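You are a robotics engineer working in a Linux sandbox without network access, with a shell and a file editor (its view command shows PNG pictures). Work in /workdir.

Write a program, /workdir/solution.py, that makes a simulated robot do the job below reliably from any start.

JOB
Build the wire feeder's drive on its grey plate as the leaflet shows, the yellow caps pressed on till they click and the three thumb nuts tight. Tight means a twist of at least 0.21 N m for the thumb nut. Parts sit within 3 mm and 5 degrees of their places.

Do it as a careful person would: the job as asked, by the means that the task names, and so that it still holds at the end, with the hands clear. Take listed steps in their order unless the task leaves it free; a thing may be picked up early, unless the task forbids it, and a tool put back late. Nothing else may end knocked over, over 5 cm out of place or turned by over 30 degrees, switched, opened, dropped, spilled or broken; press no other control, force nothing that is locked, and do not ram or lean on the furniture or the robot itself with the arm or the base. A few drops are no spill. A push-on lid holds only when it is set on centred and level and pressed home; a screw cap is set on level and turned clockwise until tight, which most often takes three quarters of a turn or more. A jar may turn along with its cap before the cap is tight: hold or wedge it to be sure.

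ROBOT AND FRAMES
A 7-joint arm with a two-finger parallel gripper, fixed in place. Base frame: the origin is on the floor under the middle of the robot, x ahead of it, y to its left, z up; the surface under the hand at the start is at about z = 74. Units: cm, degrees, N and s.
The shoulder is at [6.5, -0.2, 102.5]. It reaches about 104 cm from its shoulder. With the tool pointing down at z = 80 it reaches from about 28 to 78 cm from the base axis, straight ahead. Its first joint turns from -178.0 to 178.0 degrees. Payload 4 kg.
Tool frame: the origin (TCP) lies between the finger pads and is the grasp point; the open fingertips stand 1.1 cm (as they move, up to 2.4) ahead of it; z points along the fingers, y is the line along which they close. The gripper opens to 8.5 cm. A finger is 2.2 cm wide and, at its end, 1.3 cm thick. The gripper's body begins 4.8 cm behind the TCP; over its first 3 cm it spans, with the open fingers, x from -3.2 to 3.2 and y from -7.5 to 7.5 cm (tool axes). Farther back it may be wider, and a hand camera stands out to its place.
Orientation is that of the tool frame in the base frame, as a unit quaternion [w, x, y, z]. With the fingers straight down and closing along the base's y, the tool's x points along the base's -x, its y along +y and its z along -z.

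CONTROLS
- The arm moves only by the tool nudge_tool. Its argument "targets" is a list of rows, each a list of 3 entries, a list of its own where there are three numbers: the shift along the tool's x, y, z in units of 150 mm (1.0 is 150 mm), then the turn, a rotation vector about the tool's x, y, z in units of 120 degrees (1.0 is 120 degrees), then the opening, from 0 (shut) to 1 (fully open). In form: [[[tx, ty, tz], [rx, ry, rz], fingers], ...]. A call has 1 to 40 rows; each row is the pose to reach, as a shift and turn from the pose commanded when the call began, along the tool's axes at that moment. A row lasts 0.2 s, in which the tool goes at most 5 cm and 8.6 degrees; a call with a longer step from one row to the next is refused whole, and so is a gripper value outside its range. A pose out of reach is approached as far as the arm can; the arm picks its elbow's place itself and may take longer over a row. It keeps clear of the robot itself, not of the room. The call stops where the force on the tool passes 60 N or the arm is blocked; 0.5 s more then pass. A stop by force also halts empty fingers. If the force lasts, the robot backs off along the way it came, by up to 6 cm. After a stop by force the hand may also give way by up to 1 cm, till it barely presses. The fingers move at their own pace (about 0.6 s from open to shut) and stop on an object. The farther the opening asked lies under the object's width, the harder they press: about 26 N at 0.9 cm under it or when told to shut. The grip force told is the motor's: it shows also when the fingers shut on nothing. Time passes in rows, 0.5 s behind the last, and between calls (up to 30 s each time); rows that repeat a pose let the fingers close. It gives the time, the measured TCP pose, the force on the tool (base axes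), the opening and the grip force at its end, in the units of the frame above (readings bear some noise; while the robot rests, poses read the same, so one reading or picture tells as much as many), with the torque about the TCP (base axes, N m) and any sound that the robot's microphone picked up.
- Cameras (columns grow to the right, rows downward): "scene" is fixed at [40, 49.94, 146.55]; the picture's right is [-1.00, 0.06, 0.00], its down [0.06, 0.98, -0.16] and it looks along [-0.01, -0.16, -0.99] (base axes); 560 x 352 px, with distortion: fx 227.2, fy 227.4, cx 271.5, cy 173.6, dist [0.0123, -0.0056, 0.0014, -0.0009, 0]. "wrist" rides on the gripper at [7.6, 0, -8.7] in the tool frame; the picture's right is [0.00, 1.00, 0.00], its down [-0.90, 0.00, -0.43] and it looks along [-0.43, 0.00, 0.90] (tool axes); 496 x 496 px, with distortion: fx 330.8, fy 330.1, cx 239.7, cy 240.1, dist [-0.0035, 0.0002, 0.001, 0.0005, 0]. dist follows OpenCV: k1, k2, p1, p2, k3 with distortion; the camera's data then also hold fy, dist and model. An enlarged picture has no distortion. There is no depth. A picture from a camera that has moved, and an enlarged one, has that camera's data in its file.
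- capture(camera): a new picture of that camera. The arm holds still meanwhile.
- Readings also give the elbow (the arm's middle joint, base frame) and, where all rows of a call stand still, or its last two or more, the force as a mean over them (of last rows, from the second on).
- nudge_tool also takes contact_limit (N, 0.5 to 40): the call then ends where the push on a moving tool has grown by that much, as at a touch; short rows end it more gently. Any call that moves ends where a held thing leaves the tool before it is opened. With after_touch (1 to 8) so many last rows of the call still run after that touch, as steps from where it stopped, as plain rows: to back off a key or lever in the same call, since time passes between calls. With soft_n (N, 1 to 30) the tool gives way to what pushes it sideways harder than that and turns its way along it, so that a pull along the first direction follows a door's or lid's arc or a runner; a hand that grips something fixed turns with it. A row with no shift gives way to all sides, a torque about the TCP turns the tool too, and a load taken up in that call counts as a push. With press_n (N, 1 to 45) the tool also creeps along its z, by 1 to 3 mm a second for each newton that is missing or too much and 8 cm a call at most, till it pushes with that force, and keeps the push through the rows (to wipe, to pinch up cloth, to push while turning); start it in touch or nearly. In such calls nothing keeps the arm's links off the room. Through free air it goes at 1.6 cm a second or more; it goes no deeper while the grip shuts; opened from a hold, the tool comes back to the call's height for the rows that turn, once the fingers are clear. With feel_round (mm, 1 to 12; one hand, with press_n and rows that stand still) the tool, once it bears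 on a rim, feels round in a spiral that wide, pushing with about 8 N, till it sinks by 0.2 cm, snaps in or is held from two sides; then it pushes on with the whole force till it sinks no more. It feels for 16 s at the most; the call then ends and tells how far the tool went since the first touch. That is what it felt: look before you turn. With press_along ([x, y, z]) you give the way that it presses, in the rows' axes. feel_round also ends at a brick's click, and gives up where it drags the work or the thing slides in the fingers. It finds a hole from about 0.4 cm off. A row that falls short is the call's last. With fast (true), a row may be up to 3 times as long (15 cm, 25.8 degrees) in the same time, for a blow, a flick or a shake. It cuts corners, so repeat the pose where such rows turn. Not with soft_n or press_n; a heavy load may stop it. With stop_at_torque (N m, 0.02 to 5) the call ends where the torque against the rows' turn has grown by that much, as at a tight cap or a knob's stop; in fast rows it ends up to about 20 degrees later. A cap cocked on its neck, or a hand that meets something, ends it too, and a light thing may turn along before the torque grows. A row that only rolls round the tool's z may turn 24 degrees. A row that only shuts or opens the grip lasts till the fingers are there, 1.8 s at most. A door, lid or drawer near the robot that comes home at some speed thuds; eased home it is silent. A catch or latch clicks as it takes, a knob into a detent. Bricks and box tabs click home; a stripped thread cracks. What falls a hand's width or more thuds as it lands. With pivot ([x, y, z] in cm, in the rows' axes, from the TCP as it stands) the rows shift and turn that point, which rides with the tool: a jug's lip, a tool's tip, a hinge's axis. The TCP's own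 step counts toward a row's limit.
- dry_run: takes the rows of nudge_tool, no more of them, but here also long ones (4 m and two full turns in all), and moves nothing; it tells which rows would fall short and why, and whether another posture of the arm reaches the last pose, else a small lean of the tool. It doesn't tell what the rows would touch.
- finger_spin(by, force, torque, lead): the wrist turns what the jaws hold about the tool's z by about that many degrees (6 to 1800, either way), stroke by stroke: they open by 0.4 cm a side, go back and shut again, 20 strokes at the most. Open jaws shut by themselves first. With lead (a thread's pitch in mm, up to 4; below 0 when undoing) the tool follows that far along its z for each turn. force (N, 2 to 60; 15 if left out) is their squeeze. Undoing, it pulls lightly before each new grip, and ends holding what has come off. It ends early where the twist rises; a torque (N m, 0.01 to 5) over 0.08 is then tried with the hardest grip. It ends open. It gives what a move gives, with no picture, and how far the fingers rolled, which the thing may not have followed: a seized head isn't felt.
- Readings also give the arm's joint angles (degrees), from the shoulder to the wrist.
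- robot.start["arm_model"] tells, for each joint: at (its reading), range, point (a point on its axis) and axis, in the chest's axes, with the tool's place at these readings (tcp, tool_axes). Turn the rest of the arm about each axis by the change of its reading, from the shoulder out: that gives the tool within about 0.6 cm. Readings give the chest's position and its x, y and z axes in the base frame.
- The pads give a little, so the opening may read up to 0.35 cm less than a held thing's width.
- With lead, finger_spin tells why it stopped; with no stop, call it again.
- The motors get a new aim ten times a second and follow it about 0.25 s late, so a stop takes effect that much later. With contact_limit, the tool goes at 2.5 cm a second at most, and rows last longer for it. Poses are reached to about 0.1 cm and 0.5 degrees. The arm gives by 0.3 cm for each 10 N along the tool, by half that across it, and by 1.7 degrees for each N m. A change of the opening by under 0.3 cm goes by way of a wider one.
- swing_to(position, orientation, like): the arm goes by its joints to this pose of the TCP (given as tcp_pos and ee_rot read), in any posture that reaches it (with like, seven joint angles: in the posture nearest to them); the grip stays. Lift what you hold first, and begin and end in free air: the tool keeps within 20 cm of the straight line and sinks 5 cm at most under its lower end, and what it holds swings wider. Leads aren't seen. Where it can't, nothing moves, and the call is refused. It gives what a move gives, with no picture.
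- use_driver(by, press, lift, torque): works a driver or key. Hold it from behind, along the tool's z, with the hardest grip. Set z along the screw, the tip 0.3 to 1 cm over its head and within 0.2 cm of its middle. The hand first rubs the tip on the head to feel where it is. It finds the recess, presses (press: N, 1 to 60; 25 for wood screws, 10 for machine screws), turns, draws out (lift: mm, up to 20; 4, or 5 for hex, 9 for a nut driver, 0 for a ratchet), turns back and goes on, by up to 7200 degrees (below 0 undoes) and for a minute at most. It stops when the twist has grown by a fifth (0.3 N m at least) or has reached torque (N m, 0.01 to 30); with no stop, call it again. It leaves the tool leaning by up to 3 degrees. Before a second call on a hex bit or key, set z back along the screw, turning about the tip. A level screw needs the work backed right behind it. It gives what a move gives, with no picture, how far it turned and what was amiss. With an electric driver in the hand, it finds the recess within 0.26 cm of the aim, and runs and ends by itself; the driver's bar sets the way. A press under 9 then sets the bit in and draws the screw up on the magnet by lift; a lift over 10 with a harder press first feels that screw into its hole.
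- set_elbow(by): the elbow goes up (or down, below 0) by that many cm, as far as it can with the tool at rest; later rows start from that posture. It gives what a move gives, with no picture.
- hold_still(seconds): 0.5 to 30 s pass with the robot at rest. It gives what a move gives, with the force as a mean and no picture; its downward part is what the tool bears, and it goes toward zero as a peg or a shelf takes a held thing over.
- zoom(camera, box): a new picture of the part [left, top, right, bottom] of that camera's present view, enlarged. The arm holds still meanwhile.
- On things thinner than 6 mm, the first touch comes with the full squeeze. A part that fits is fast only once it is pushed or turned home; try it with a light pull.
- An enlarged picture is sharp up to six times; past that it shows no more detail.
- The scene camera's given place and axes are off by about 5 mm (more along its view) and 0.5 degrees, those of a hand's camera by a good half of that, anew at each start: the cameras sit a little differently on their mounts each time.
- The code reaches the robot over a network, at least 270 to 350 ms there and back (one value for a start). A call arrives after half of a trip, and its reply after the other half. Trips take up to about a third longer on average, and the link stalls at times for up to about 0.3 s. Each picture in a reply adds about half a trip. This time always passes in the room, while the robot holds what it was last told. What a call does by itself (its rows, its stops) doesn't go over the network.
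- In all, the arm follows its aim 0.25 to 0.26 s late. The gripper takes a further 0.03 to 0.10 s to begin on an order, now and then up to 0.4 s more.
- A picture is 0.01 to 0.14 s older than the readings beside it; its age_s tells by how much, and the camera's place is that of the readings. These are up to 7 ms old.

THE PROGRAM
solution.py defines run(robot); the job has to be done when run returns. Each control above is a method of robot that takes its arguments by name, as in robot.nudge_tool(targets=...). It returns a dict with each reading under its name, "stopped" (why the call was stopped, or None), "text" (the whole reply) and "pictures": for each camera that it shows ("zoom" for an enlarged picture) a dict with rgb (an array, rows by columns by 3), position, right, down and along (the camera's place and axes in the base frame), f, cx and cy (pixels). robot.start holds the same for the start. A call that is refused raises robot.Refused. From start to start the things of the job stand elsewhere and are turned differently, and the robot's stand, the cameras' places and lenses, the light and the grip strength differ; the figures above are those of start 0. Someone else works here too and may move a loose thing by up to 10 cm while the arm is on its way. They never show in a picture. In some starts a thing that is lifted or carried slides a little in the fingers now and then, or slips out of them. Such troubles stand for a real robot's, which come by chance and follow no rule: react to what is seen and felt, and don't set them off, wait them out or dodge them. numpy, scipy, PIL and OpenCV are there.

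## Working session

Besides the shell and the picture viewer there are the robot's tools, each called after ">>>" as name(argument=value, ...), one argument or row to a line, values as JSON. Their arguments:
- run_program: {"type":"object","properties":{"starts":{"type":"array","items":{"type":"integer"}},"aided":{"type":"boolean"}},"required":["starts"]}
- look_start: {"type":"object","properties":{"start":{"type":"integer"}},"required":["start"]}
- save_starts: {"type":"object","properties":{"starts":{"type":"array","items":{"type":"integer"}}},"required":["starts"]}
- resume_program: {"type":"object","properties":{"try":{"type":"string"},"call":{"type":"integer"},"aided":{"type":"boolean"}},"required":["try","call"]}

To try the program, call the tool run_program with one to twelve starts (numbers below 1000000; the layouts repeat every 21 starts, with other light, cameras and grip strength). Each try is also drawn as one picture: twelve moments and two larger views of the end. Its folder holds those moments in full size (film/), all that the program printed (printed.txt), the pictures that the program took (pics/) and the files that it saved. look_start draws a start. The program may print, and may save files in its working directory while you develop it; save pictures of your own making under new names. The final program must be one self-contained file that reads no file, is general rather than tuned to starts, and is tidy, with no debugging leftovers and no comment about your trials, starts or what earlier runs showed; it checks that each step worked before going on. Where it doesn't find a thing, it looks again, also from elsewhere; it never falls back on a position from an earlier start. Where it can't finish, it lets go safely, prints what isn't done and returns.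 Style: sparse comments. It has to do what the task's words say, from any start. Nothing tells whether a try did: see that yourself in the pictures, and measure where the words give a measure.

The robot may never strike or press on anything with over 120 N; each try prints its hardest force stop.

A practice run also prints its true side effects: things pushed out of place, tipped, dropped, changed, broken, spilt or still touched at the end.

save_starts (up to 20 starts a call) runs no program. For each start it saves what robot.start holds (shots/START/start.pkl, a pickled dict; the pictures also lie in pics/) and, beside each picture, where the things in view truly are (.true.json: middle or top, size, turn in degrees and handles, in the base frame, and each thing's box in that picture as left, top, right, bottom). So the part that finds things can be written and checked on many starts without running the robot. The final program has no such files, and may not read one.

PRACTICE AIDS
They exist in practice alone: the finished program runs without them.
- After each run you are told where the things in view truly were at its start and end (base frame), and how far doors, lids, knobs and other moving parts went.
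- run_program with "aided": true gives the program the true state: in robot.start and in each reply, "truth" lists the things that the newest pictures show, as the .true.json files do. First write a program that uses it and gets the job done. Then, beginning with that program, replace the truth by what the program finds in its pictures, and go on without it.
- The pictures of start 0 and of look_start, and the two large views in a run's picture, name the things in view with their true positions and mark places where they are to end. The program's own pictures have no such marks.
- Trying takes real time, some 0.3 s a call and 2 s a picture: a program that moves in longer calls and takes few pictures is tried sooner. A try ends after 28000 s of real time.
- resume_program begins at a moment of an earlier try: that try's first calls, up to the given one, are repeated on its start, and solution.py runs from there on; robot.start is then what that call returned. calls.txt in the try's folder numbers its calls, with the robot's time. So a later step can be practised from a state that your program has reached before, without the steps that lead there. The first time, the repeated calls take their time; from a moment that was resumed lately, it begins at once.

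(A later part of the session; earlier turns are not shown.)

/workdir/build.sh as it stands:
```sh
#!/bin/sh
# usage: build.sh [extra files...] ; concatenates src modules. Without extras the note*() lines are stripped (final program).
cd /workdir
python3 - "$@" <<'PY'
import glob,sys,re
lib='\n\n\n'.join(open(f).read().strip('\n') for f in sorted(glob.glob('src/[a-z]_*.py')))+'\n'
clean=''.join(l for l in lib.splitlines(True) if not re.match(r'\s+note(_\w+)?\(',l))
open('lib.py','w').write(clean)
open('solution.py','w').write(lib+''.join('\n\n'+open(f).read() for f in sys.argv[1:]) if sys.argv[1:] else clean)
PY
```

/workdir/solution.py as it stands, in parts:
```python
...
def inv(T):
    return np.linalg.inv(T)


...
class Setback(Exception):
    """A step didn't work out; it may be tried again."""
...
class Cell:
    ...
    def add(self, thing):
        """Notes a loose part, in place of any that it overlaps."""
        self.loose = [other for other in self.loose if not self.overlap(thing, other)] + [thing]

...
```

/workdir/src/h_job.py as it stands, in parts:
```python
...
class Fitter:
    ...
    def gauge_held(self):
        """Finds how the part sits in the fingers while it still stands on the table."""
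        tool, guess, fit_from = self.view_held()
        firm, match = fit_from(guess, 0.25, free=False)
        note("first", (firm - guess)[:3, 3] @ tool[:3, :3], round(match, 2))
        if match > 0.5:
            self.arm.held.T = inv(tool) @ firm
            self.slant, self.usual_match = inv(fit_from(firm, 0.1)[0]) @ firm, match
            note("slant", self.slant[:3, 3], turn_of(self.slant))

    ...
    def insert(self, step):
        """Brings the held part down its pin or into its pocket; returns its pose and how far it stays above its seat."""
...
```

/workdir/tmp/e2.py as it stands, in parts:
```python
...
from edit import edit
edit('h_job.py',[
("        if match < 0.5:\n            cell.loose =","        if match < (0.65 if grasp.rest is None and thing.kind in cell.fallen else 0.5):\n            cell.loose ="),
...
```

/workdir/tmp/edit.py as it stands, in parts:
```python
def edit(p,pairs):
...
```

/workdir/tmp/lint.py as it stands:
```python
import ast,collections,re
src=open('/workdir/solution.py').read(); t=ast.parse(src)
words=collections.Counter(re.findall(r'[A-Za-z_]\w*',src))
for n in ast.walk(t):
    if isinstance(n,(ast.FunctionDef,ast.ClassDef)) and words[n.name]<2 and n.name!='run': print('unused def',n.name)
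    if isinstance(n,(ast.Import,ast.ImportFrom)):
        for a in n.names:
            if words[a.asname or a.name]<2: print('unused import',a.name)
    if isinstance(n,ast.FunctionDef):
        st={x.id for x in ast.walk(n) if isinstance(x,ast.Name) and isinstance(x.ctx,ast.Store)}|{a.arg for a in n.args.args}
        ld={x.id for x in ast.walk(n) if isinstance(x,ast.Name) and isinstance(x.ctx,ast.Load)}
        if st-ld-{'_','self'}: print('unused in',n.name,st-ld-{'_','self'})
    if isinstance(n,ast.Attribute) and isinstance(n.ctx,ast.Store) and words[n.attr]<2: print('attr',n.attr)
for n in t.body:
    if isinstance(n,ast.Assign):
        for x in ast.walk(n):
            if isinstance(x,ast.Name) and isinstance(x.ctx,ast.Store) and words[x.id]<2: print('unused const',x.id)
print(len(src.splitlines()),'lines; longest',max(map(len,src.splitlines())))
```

```bash
cd /workdir; ./build.sh; cp solution.py tmp/v8_solution.py; grep -v '^   ' runs/040_start11/debug.txt | tail -30 | cut -c1-200; echo; grep -v '^   ' runs/040_start16/debug.txt | sed -n '/STEP centre/,/STEP outlet/p' | cut -c1-200; ls runs/040_start11/pics | tail -60 | tr '\n' ' '
```

```text
examine 505 [50.98  38.15  74.004] None
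grasp pressure roll [58.208 37.986 74.004] 0 None 3.55 5.2 [36.01  64.969 77.226  0.     0.    -6.01 ]
close look [0.044 0.065 0.   ] [-0. -0. -0.] 0.95
width 3.55 3.55
first [ 0.04  -0.006 -0.013] 0.81
slant [-0.015 -0.002 -0.014] [0.098 0.154 0.001]
off [-0.078  0.089  4.535] [ 0.008 -0.07  -0.083]
off [0.052 0.069 3.384] [-0.02  -0.175 -0.078]
short [ 0.029  0.003 -0.008]
placed [ 0.025 -0.027  0.096] [-0.311 -0.004  0.   ] 0.84
=== STEP pressure roll 1367.6
ON PLATE None None
examine 569 [50.769 38.345 74.004] None
examine 573 [50.514 38.732 74.004] None
examine 577 [51.282 37.953 74.004] None
ON PLATE None None
examine 620 [50.791 38.254 74.004] None
examine 624 [49.913 39.212 74.004] None
ON PLATE None None
examine 670 [51.009 38.186 74.004] None
examine 674 [50.582 38.709 74.004] None
examine 678 [51.156 38.07  74.004] None
ERROR Traceback (most recent call last):
  File "solution.py", line 1950, in run
  File "solution.py", line 1933, in build
  File "solution.py", line 1911, in fit_part
  File "solution.py", line 1885, in attempt
  File "solution.py", line 1665, in find
<run_path>.Stuck: no pressure roll was found


=== STEP centre guide 578.8
grasp centre guide [-3.674 61.28  73.971] 0 None 1.56 3.2 [98.962 62.037 78.917  0.     0.001 75.252]
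close look [-0.104  0.098 -0.   ] [ 0.    -0.    -0.019] 0.94
width 1.59 1.56
first [-0.041  0.026 -0.004] 0.62
slant [-0.146  0.014  0.291] [-0.168  0.519  0.537]
TESTDROP 257 centre guide [19.845 63.965 79.748] 3.8 by drive roll [19.423 64.051 74.966]
DROPPED test drop [-29.867   8.078   1.834]
ON PLATE None None
examine 275 [22.823 63.402 73.971] None
ON PLATE None None
examine 318 [21.601 61.593 73.971] None
examine 322 [17.171 66.423 73.971] ('centre guide', 137)
grasp centre guide [18.765 63.484 77.567] 137 [ 0. -1.  0.] 5.2 6.8 [78.431 67.346 77.044 13.566 -2.115 -7.614]
examine 326 [20.472 63.259 73.971] None
close look [-0.205 -0.142  0.077] [ -1.138  -2.067 -10.318] 0.27
examine 328 [19.294 63.957 73.971] ('centre guide', 14)
examine 329 [21.175 64.765 73.971] ('drive roll', 0)
ON PLATE None None
examine 345 [22.881 63.37  73.971] None
ON PLATE None None
examine 388 [21.558 61.597 73.971] ('centre guide', 163)
grasp centre guide [19.847 63.334 78.158] 163 [-0.854  0.     0.521] 1.56 3.2 [  75.882   64.582   78.679   51.34     1.378 -106.361]
examine 392 [20.706 63.525 73.971] ('pinion', 62)
close look [0.49  0.216 0.34 ] [11.754  4.162 12.585] 0.44
ON PLATE None None
examine 402 [19.396 64.094 73.971] ('drive roll', 0)
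examine 413 [22.778 63.439 73.971] ('centre guide', 20)
grasp centre guide [19.902 63.126 74.473] 20 [0. 0. 1.] 5.2 6.8 [ 77.423  65.324  78.893   0.327  -0.035 -11.758]
examine 417 [20.476 65.434 73.971] None
examine 418 [17.915 61.939 73.971] None
close look [-0.101 -0.103  0.044] [-1.997  2.13  -2.304] 0.35
examine 420 [19.449 64.041 73.971] None
ON PLATE None None
examine 427 [19.357 64.018 73.971] ('drive roll', 0)
examine 437 [22.786 63.413 73.971] None
ON PLATE None None
examine 480 [21.623 61.606 73.971] ('centre guide', 29)
grasp centre guide [19.422 61.928 74.558] 29 [0. 0. 1.] 5.2 6.8 [ 77.942  64.044  78.592  -6.316  -8.999 -10.417]
examine 484 [19.285 65.536 73.971] ('drive roll', 0)
close look [ 0.078 -0.102  0.056] [ 2.293 10.232 -4.982] 0.59
width 3.93 5.2
DROPPED the fingers missed the centre guide [-28.632   5.58    1.394]
ON PLATE None None
examine 497 [19.409 64.07  73.971] ('drive roll', 0)
examine 504 [16.957 65.986 73.971] ('centre guide', 144)
grasp centre guide [18.423 63.231 77.618] 144 [-0.854  0.     0.521] 1.56 3.2 [ 80.608  64.893  78.169 -57.448  -0.395  50.066]
close look [-0.227  0.25   0.105] [ 0.43   2.264 -1.635] 0.28
examine 509 [19.338 64.256 73.971] ('drive roll', 0)
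ON PLATE None None
examine 516 [38.851 58.634 73.971] ('nut', 0)
examine 523 [16.835 65.889 73.971] ('centre guide', 142)
grasp centre guide [18.469 63.196 77.669] 142 [ 0.  0. -1.] 5.2 6.8 [ 78.68   65.937  77.064   9.583 -12.198 -12.142]
examine 527 [20.197 62.809 73.971] None
close look [-0.142  0.072 -0.163] [ -5.422  -7.028 -16.523] 0.4
examine 529 [19.376 64.064 73.971] None
ON PLATE None None
examine 536 [19.509 64.074 73.971] ('drive roll', 0)
examine 543 [16.924 65.948 73.971] ('centre guide', 0)
grasp centre guide [19.123 64.553 73.971] 0 None 1.56 3.2 [78.501 65.876 78.917 -0.    -0.    76.374]
examine 548 [18.443 62.774 73.971] ('drive roll', 0)
close look [ 0.422 -0.008  0.   ] [ 0.     0.    -2.536] 0.47
examine 550 [22.724 62.496 73.971] None
ON PLATE None None
examine 563 [16.961 65.89  73.971] ('centre guide', 142)
grasp centre guide [18.451 63.221 77.625] 142 [ 0.  0. -1.] 1.56 3.2 [ 79.473  63.865  78.733 -12.536 -32.935  69.014]
examine 567 [17.963 62.782 73.971] None
close look [0.409 0.25  0.13 ] [ 6.751 -2.433  2.656] 0.29
ON PLATE None None
examine 575 [19.401 64.077 73.971] ('drive roll', 0)
examine 582 [16.785 66.006 73.971] ('centre guide', 0)
grasp centre guide [19.103 64.577 73.971] 0 None 1.56 3.2 [  78.522   65.895   78.917    0.      -0.    -103.61 ]
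examine 586 [19.007 62.605 73.971] ('drive roll', 0)
close look [-0.141 -0.182  0.   ] [-0.    -0.     1.431] 0.73
width 1.63 1.56
first [ 0.223 -0.011 -0.   ] 0.14
SLID [-0.303  0.001 -0.004] 0.22 1.0 free [ 0.116  0.006 -0.838] [-0.142 -9.574  0.03 ] 0.4
off [-0.069  0.053  3.341] [ 0.227 -9.634 -0.197]
SLID [ 0.013 -0.003 -0.001] 0.45 1.0 free [ 0.031 -0.015 -0.014] [ 0.355  0.405 -0.063] 0.47
off [0.033 0.025 1.415] [ 0.063  0.04  -0.057]
short [-0.033  0.007 -0.225]
placed [ 0.16   0.088 -0.121] [-0.598  0.279 -3.61 ] 0.32
SECOND LOOK (array([ 0.001, -0.133,  0.303]), array([-3.475, 27.7  ,  6.736]))
DROPPED the centre guide isn't seen in its place [-4.45   2.138 15.97 ]
ON PLATE [-0.558 -0.107  0.808] 43.74368711040788
grasp centre guide [34.663 37.562 81.778] 44 [0. 0. 1.] 1.56 3.2 [50.18  47.415 86.222  9.931  2.866 88.777]
close look [0.004 0.113 0.029] [ 3.045  1.593 -1.659] 0.68
width 1.65 1.56
set down [-23.   0.  -7.] [0. 0. 1.]
SLID [-0.068  0.03   0.   ] 0.67 1.0 free [-0.33   0.054  0.272] [-0.957 -2.73   0.074] 0.86
grasp centre guide [18.857 53.492 73.966] 0 None 1.56 3.2 [ 76.475  55.017  78.912   0.     -0.    -45.   ]
examine 645 [19.526 64.032 73.971] ('drive roll', 0)
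close look [ 0.25   0.113 -0.   ] [ 0.     0.    -0.177] 0.94
width 1.61 1.56
first [ 0.017  0.027 -0.001] 0.6
slant [ 0.177 -0.018  0.28 ] [ 0.278 -1.01  -0.055]
SLID [ 0.087 -0.03   0.011] 0.64 0.6 free [ 0.027 -0.003 -0.021] [-0.051 -0.381  0.498] 0.9
off [0.003 0.071 2.503] [ 0.079  0.549 -0.735]
off [-0.013  0.015  1.269] [-0.266 -0.475  0.261]
short [-0.005  0.053  0.003]
placed [ 0.063 -0.046 -0.032] [-0.432 -0.733  0.54 ] 0.85
=== STEP outlet guide 1915.3
693_zoom.json 693_zoom.png 696_zoom.json 696_zoom.png 699_zoom.json 699_zoom.png 702_zoom.json 702_zoom.png 705_zoom.json 705_zoom.png 708_zoom.json 708_zoom.png 711_zoom.json 711_zoom.png 714_zoom.json 714_zoom.png 717_zoom.json 717_zoom.png 720_zoom.json 720_zoom.png 723_zoom.json 723_zoom.png 727_zoom.json 727_zoom.png 730_zoom.json 730_zoom.png 731_zoom.json 731_zoom.png 734_zoom.json 734_zoom.png 735_zoom.json 735_zoom.png 738_zoom.json 738_zoom.png 739_zoom.json 739_zoom.png 743_zoom.json 743_zoom.png 747_zoom.json 747_zoom.png 750_zoom.json 750_zoom.png 753_zoom.json 753_zoom.png 756_zoom.json 756_zoom.png 759_zoom.json 759_zoom.png 762_zoom.json 762_zoom.png 765_zoom.json 765_zoom.png 769_zoom.json 769_zoom.png 772_zoom.json 772_zoom.png 775_zoom.json 775_zoom.png 778_zoom.json 778_zoom.png 
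```

```bash
cd /workdir; cat > tmp/ex.py <<'E'
import sys,pickle,cv2,numpy as np
d=pickle.load(open(f'/workdir/runs/{sys.argv[1]}/log.pkl','rb')); ns=list(map(int,sys.argv[2:]))
ims=[]
for e in d['log']:
    if e['n'] in ns:
        im=cv2.resize(cv2.imdecode(e['png'],1),(380,380),interpolation=cv2.INTER_AREA); cv2.putText(im,str(e['n']),(4,18),0,0.6,(0,0,255),2); ims.append(im)
while len(ims)%5: ims.append(0*ims[0])
cv2.imwrite('/workdir/tmp/m0.png',np.vstack([np.hstack(ims[i:i+5]) for i in range(0,len(ims),5)]))
E
python3 tmp/ex.py 040_start11 505 568 569 573 577 620 624 670 674 678; grep TESTDROP runs/040_start11/debug.txt
```

```text
TESTDROP 186 centre guide [29.803 59.903 81.817] 5.8 by outlet guide [29.231 58.804 75.994]
TESTDROP 272 outlet guide [11.343 66.311 79.828] 3.8 by nut [10.897 66.2   75.069]
TESTDROP 316 drive roll [17.425 52.526 78.815] 3.8 by nut [19.069 53.033 75.069]
TESTDROP 409 blue arm [67.556 16.27  79.263] 2.8 by bridge [70.014 15.618 74.514]
TESTDROP 488 pressure roll [55.333 37.351 82.313] 7.3 by pressure roll [58.208 37.986 74.999]
```

View /workdir/tmp/m0.png

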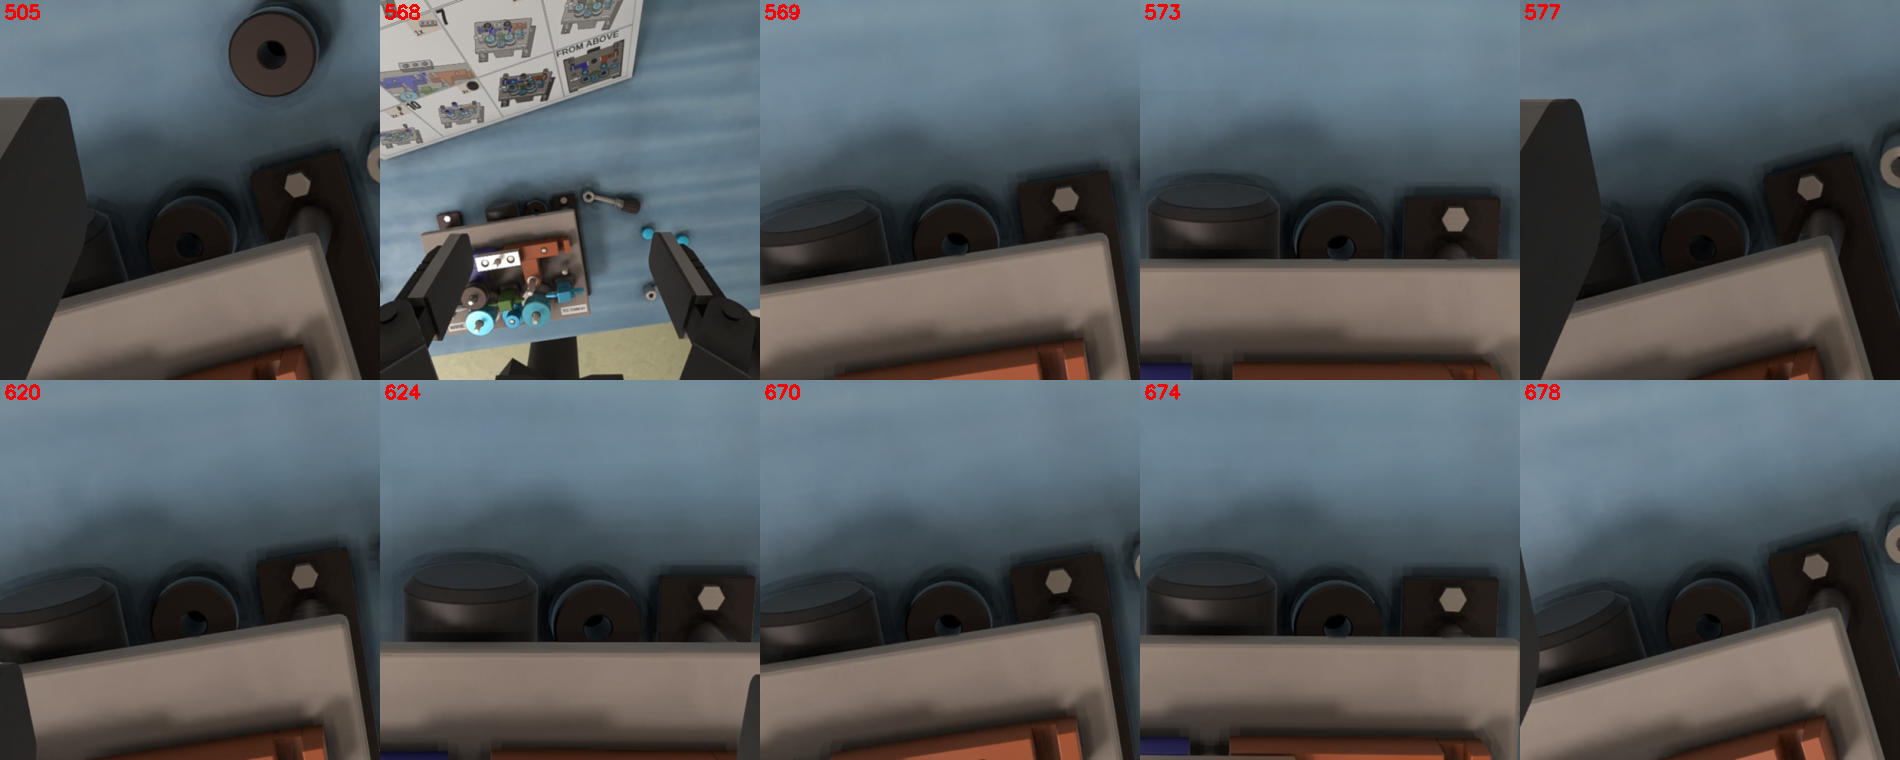

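```bash
cd /workdir; cat > tmp/e3.py <<'E'
import sys; sys.path.insert(0,'tmp')
from edit import edit
edit('h_job.py',[
('''        if match > 0.5:
            self.arm.held.T = inv(tool) @ firm
''','''        if match < 0.4:
            self.cell.fallen.add(self.arm.held.kind)
            raise Setback(f"the {self.arm.held.kind.name} isn't held as expected")
        if match > 0.5:
            self.arm.held.T = inv(tool) @ firm
'''),
])
E
python3 tmp/e3.py; ./build.sh; python3 tmp/lint.py; cp solution.py tmp/v9_solution.py; rm -rf tmp/src_v9; cp -r src tmp/src_v9; grep -n -E 'note|open\(|pickle|truth' solution.py; python3 -c "
import solution
print([500010+L+21*997*L for L in range(21)])"; cat runs/040_*/debug.txt | grep '^first' | awk '{print $NF}' | sort -n | head -8 | tr '\n' ' '
```

```text
1938 lines; longest 133
[500010, 520948, 541886, 562824, 583762, 604700, 625638, 646576, 667514, 688452, 709390, 730328, 751266, 772204, 793142, 814080, 835018, 855956, 876894, 897832, 918770]
0.14 0.23 0.53 0.58 0.6 0.6 0.62 0.63 
```

```bash
cd /workdir; for f in runs/040_*/debug.txt; do grep -v '^   ' $f | grep -B6 -A8 -E '^first.* 0\.23$' | cut -c1-190 | sed "s#^#$(dirname $f | cut -d_ -f2) #"; done
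```

```text
start11 ON PLATE None None
start11 examine 281 [12.292 63.961 74.004] ('outlet guide', 0)
start11 grasp outlet guide [11.553 66.259 74.004] 0 None 1.56 3.2 [85.211 66.502 78.95  -0.001 -0.001 25.358]
start11 examine 285 [ 9.848 66.137 74.004] ('outlet guide', 127)
start11 close look [ 0.071 -0.23   0.   ] [-0.     0.    -0.893] 0.66
start11 width 1.58 1.56
start11 first [0.147 0.031 0.002] 0.23
start11 SLID [0.164 0.064 0.001] 0.23 1.0 free [ 0.572  0.054 -0.191] [-0.773  0.44  -0.891] 0.39
start11 off [-0.549  0.17   2.726] [0.598 0.386 1.016]
start11 SLID [ 0.021  0.003 -0.001] 0.36 1.0 free [ 0.345  0.001 -0.069] [ 0.012  5.502 -0.109] 0.41
start11 off [-0.034  0.08   1.451] [0.216 0.485 0.266]
start11 short [ 0.001 -0.001 -0.306]
start11 placed [-0.054  0.015 -0.04 ] [-0.294  0.508  0.341] 0.9
start11 === STEP drive roll 711.6
start11 grasp drive roll [11.356 46.312 74.004] 0 None 4.0 5.6 [83.405 46.632 76.873  0.     0.001  6.595]
```

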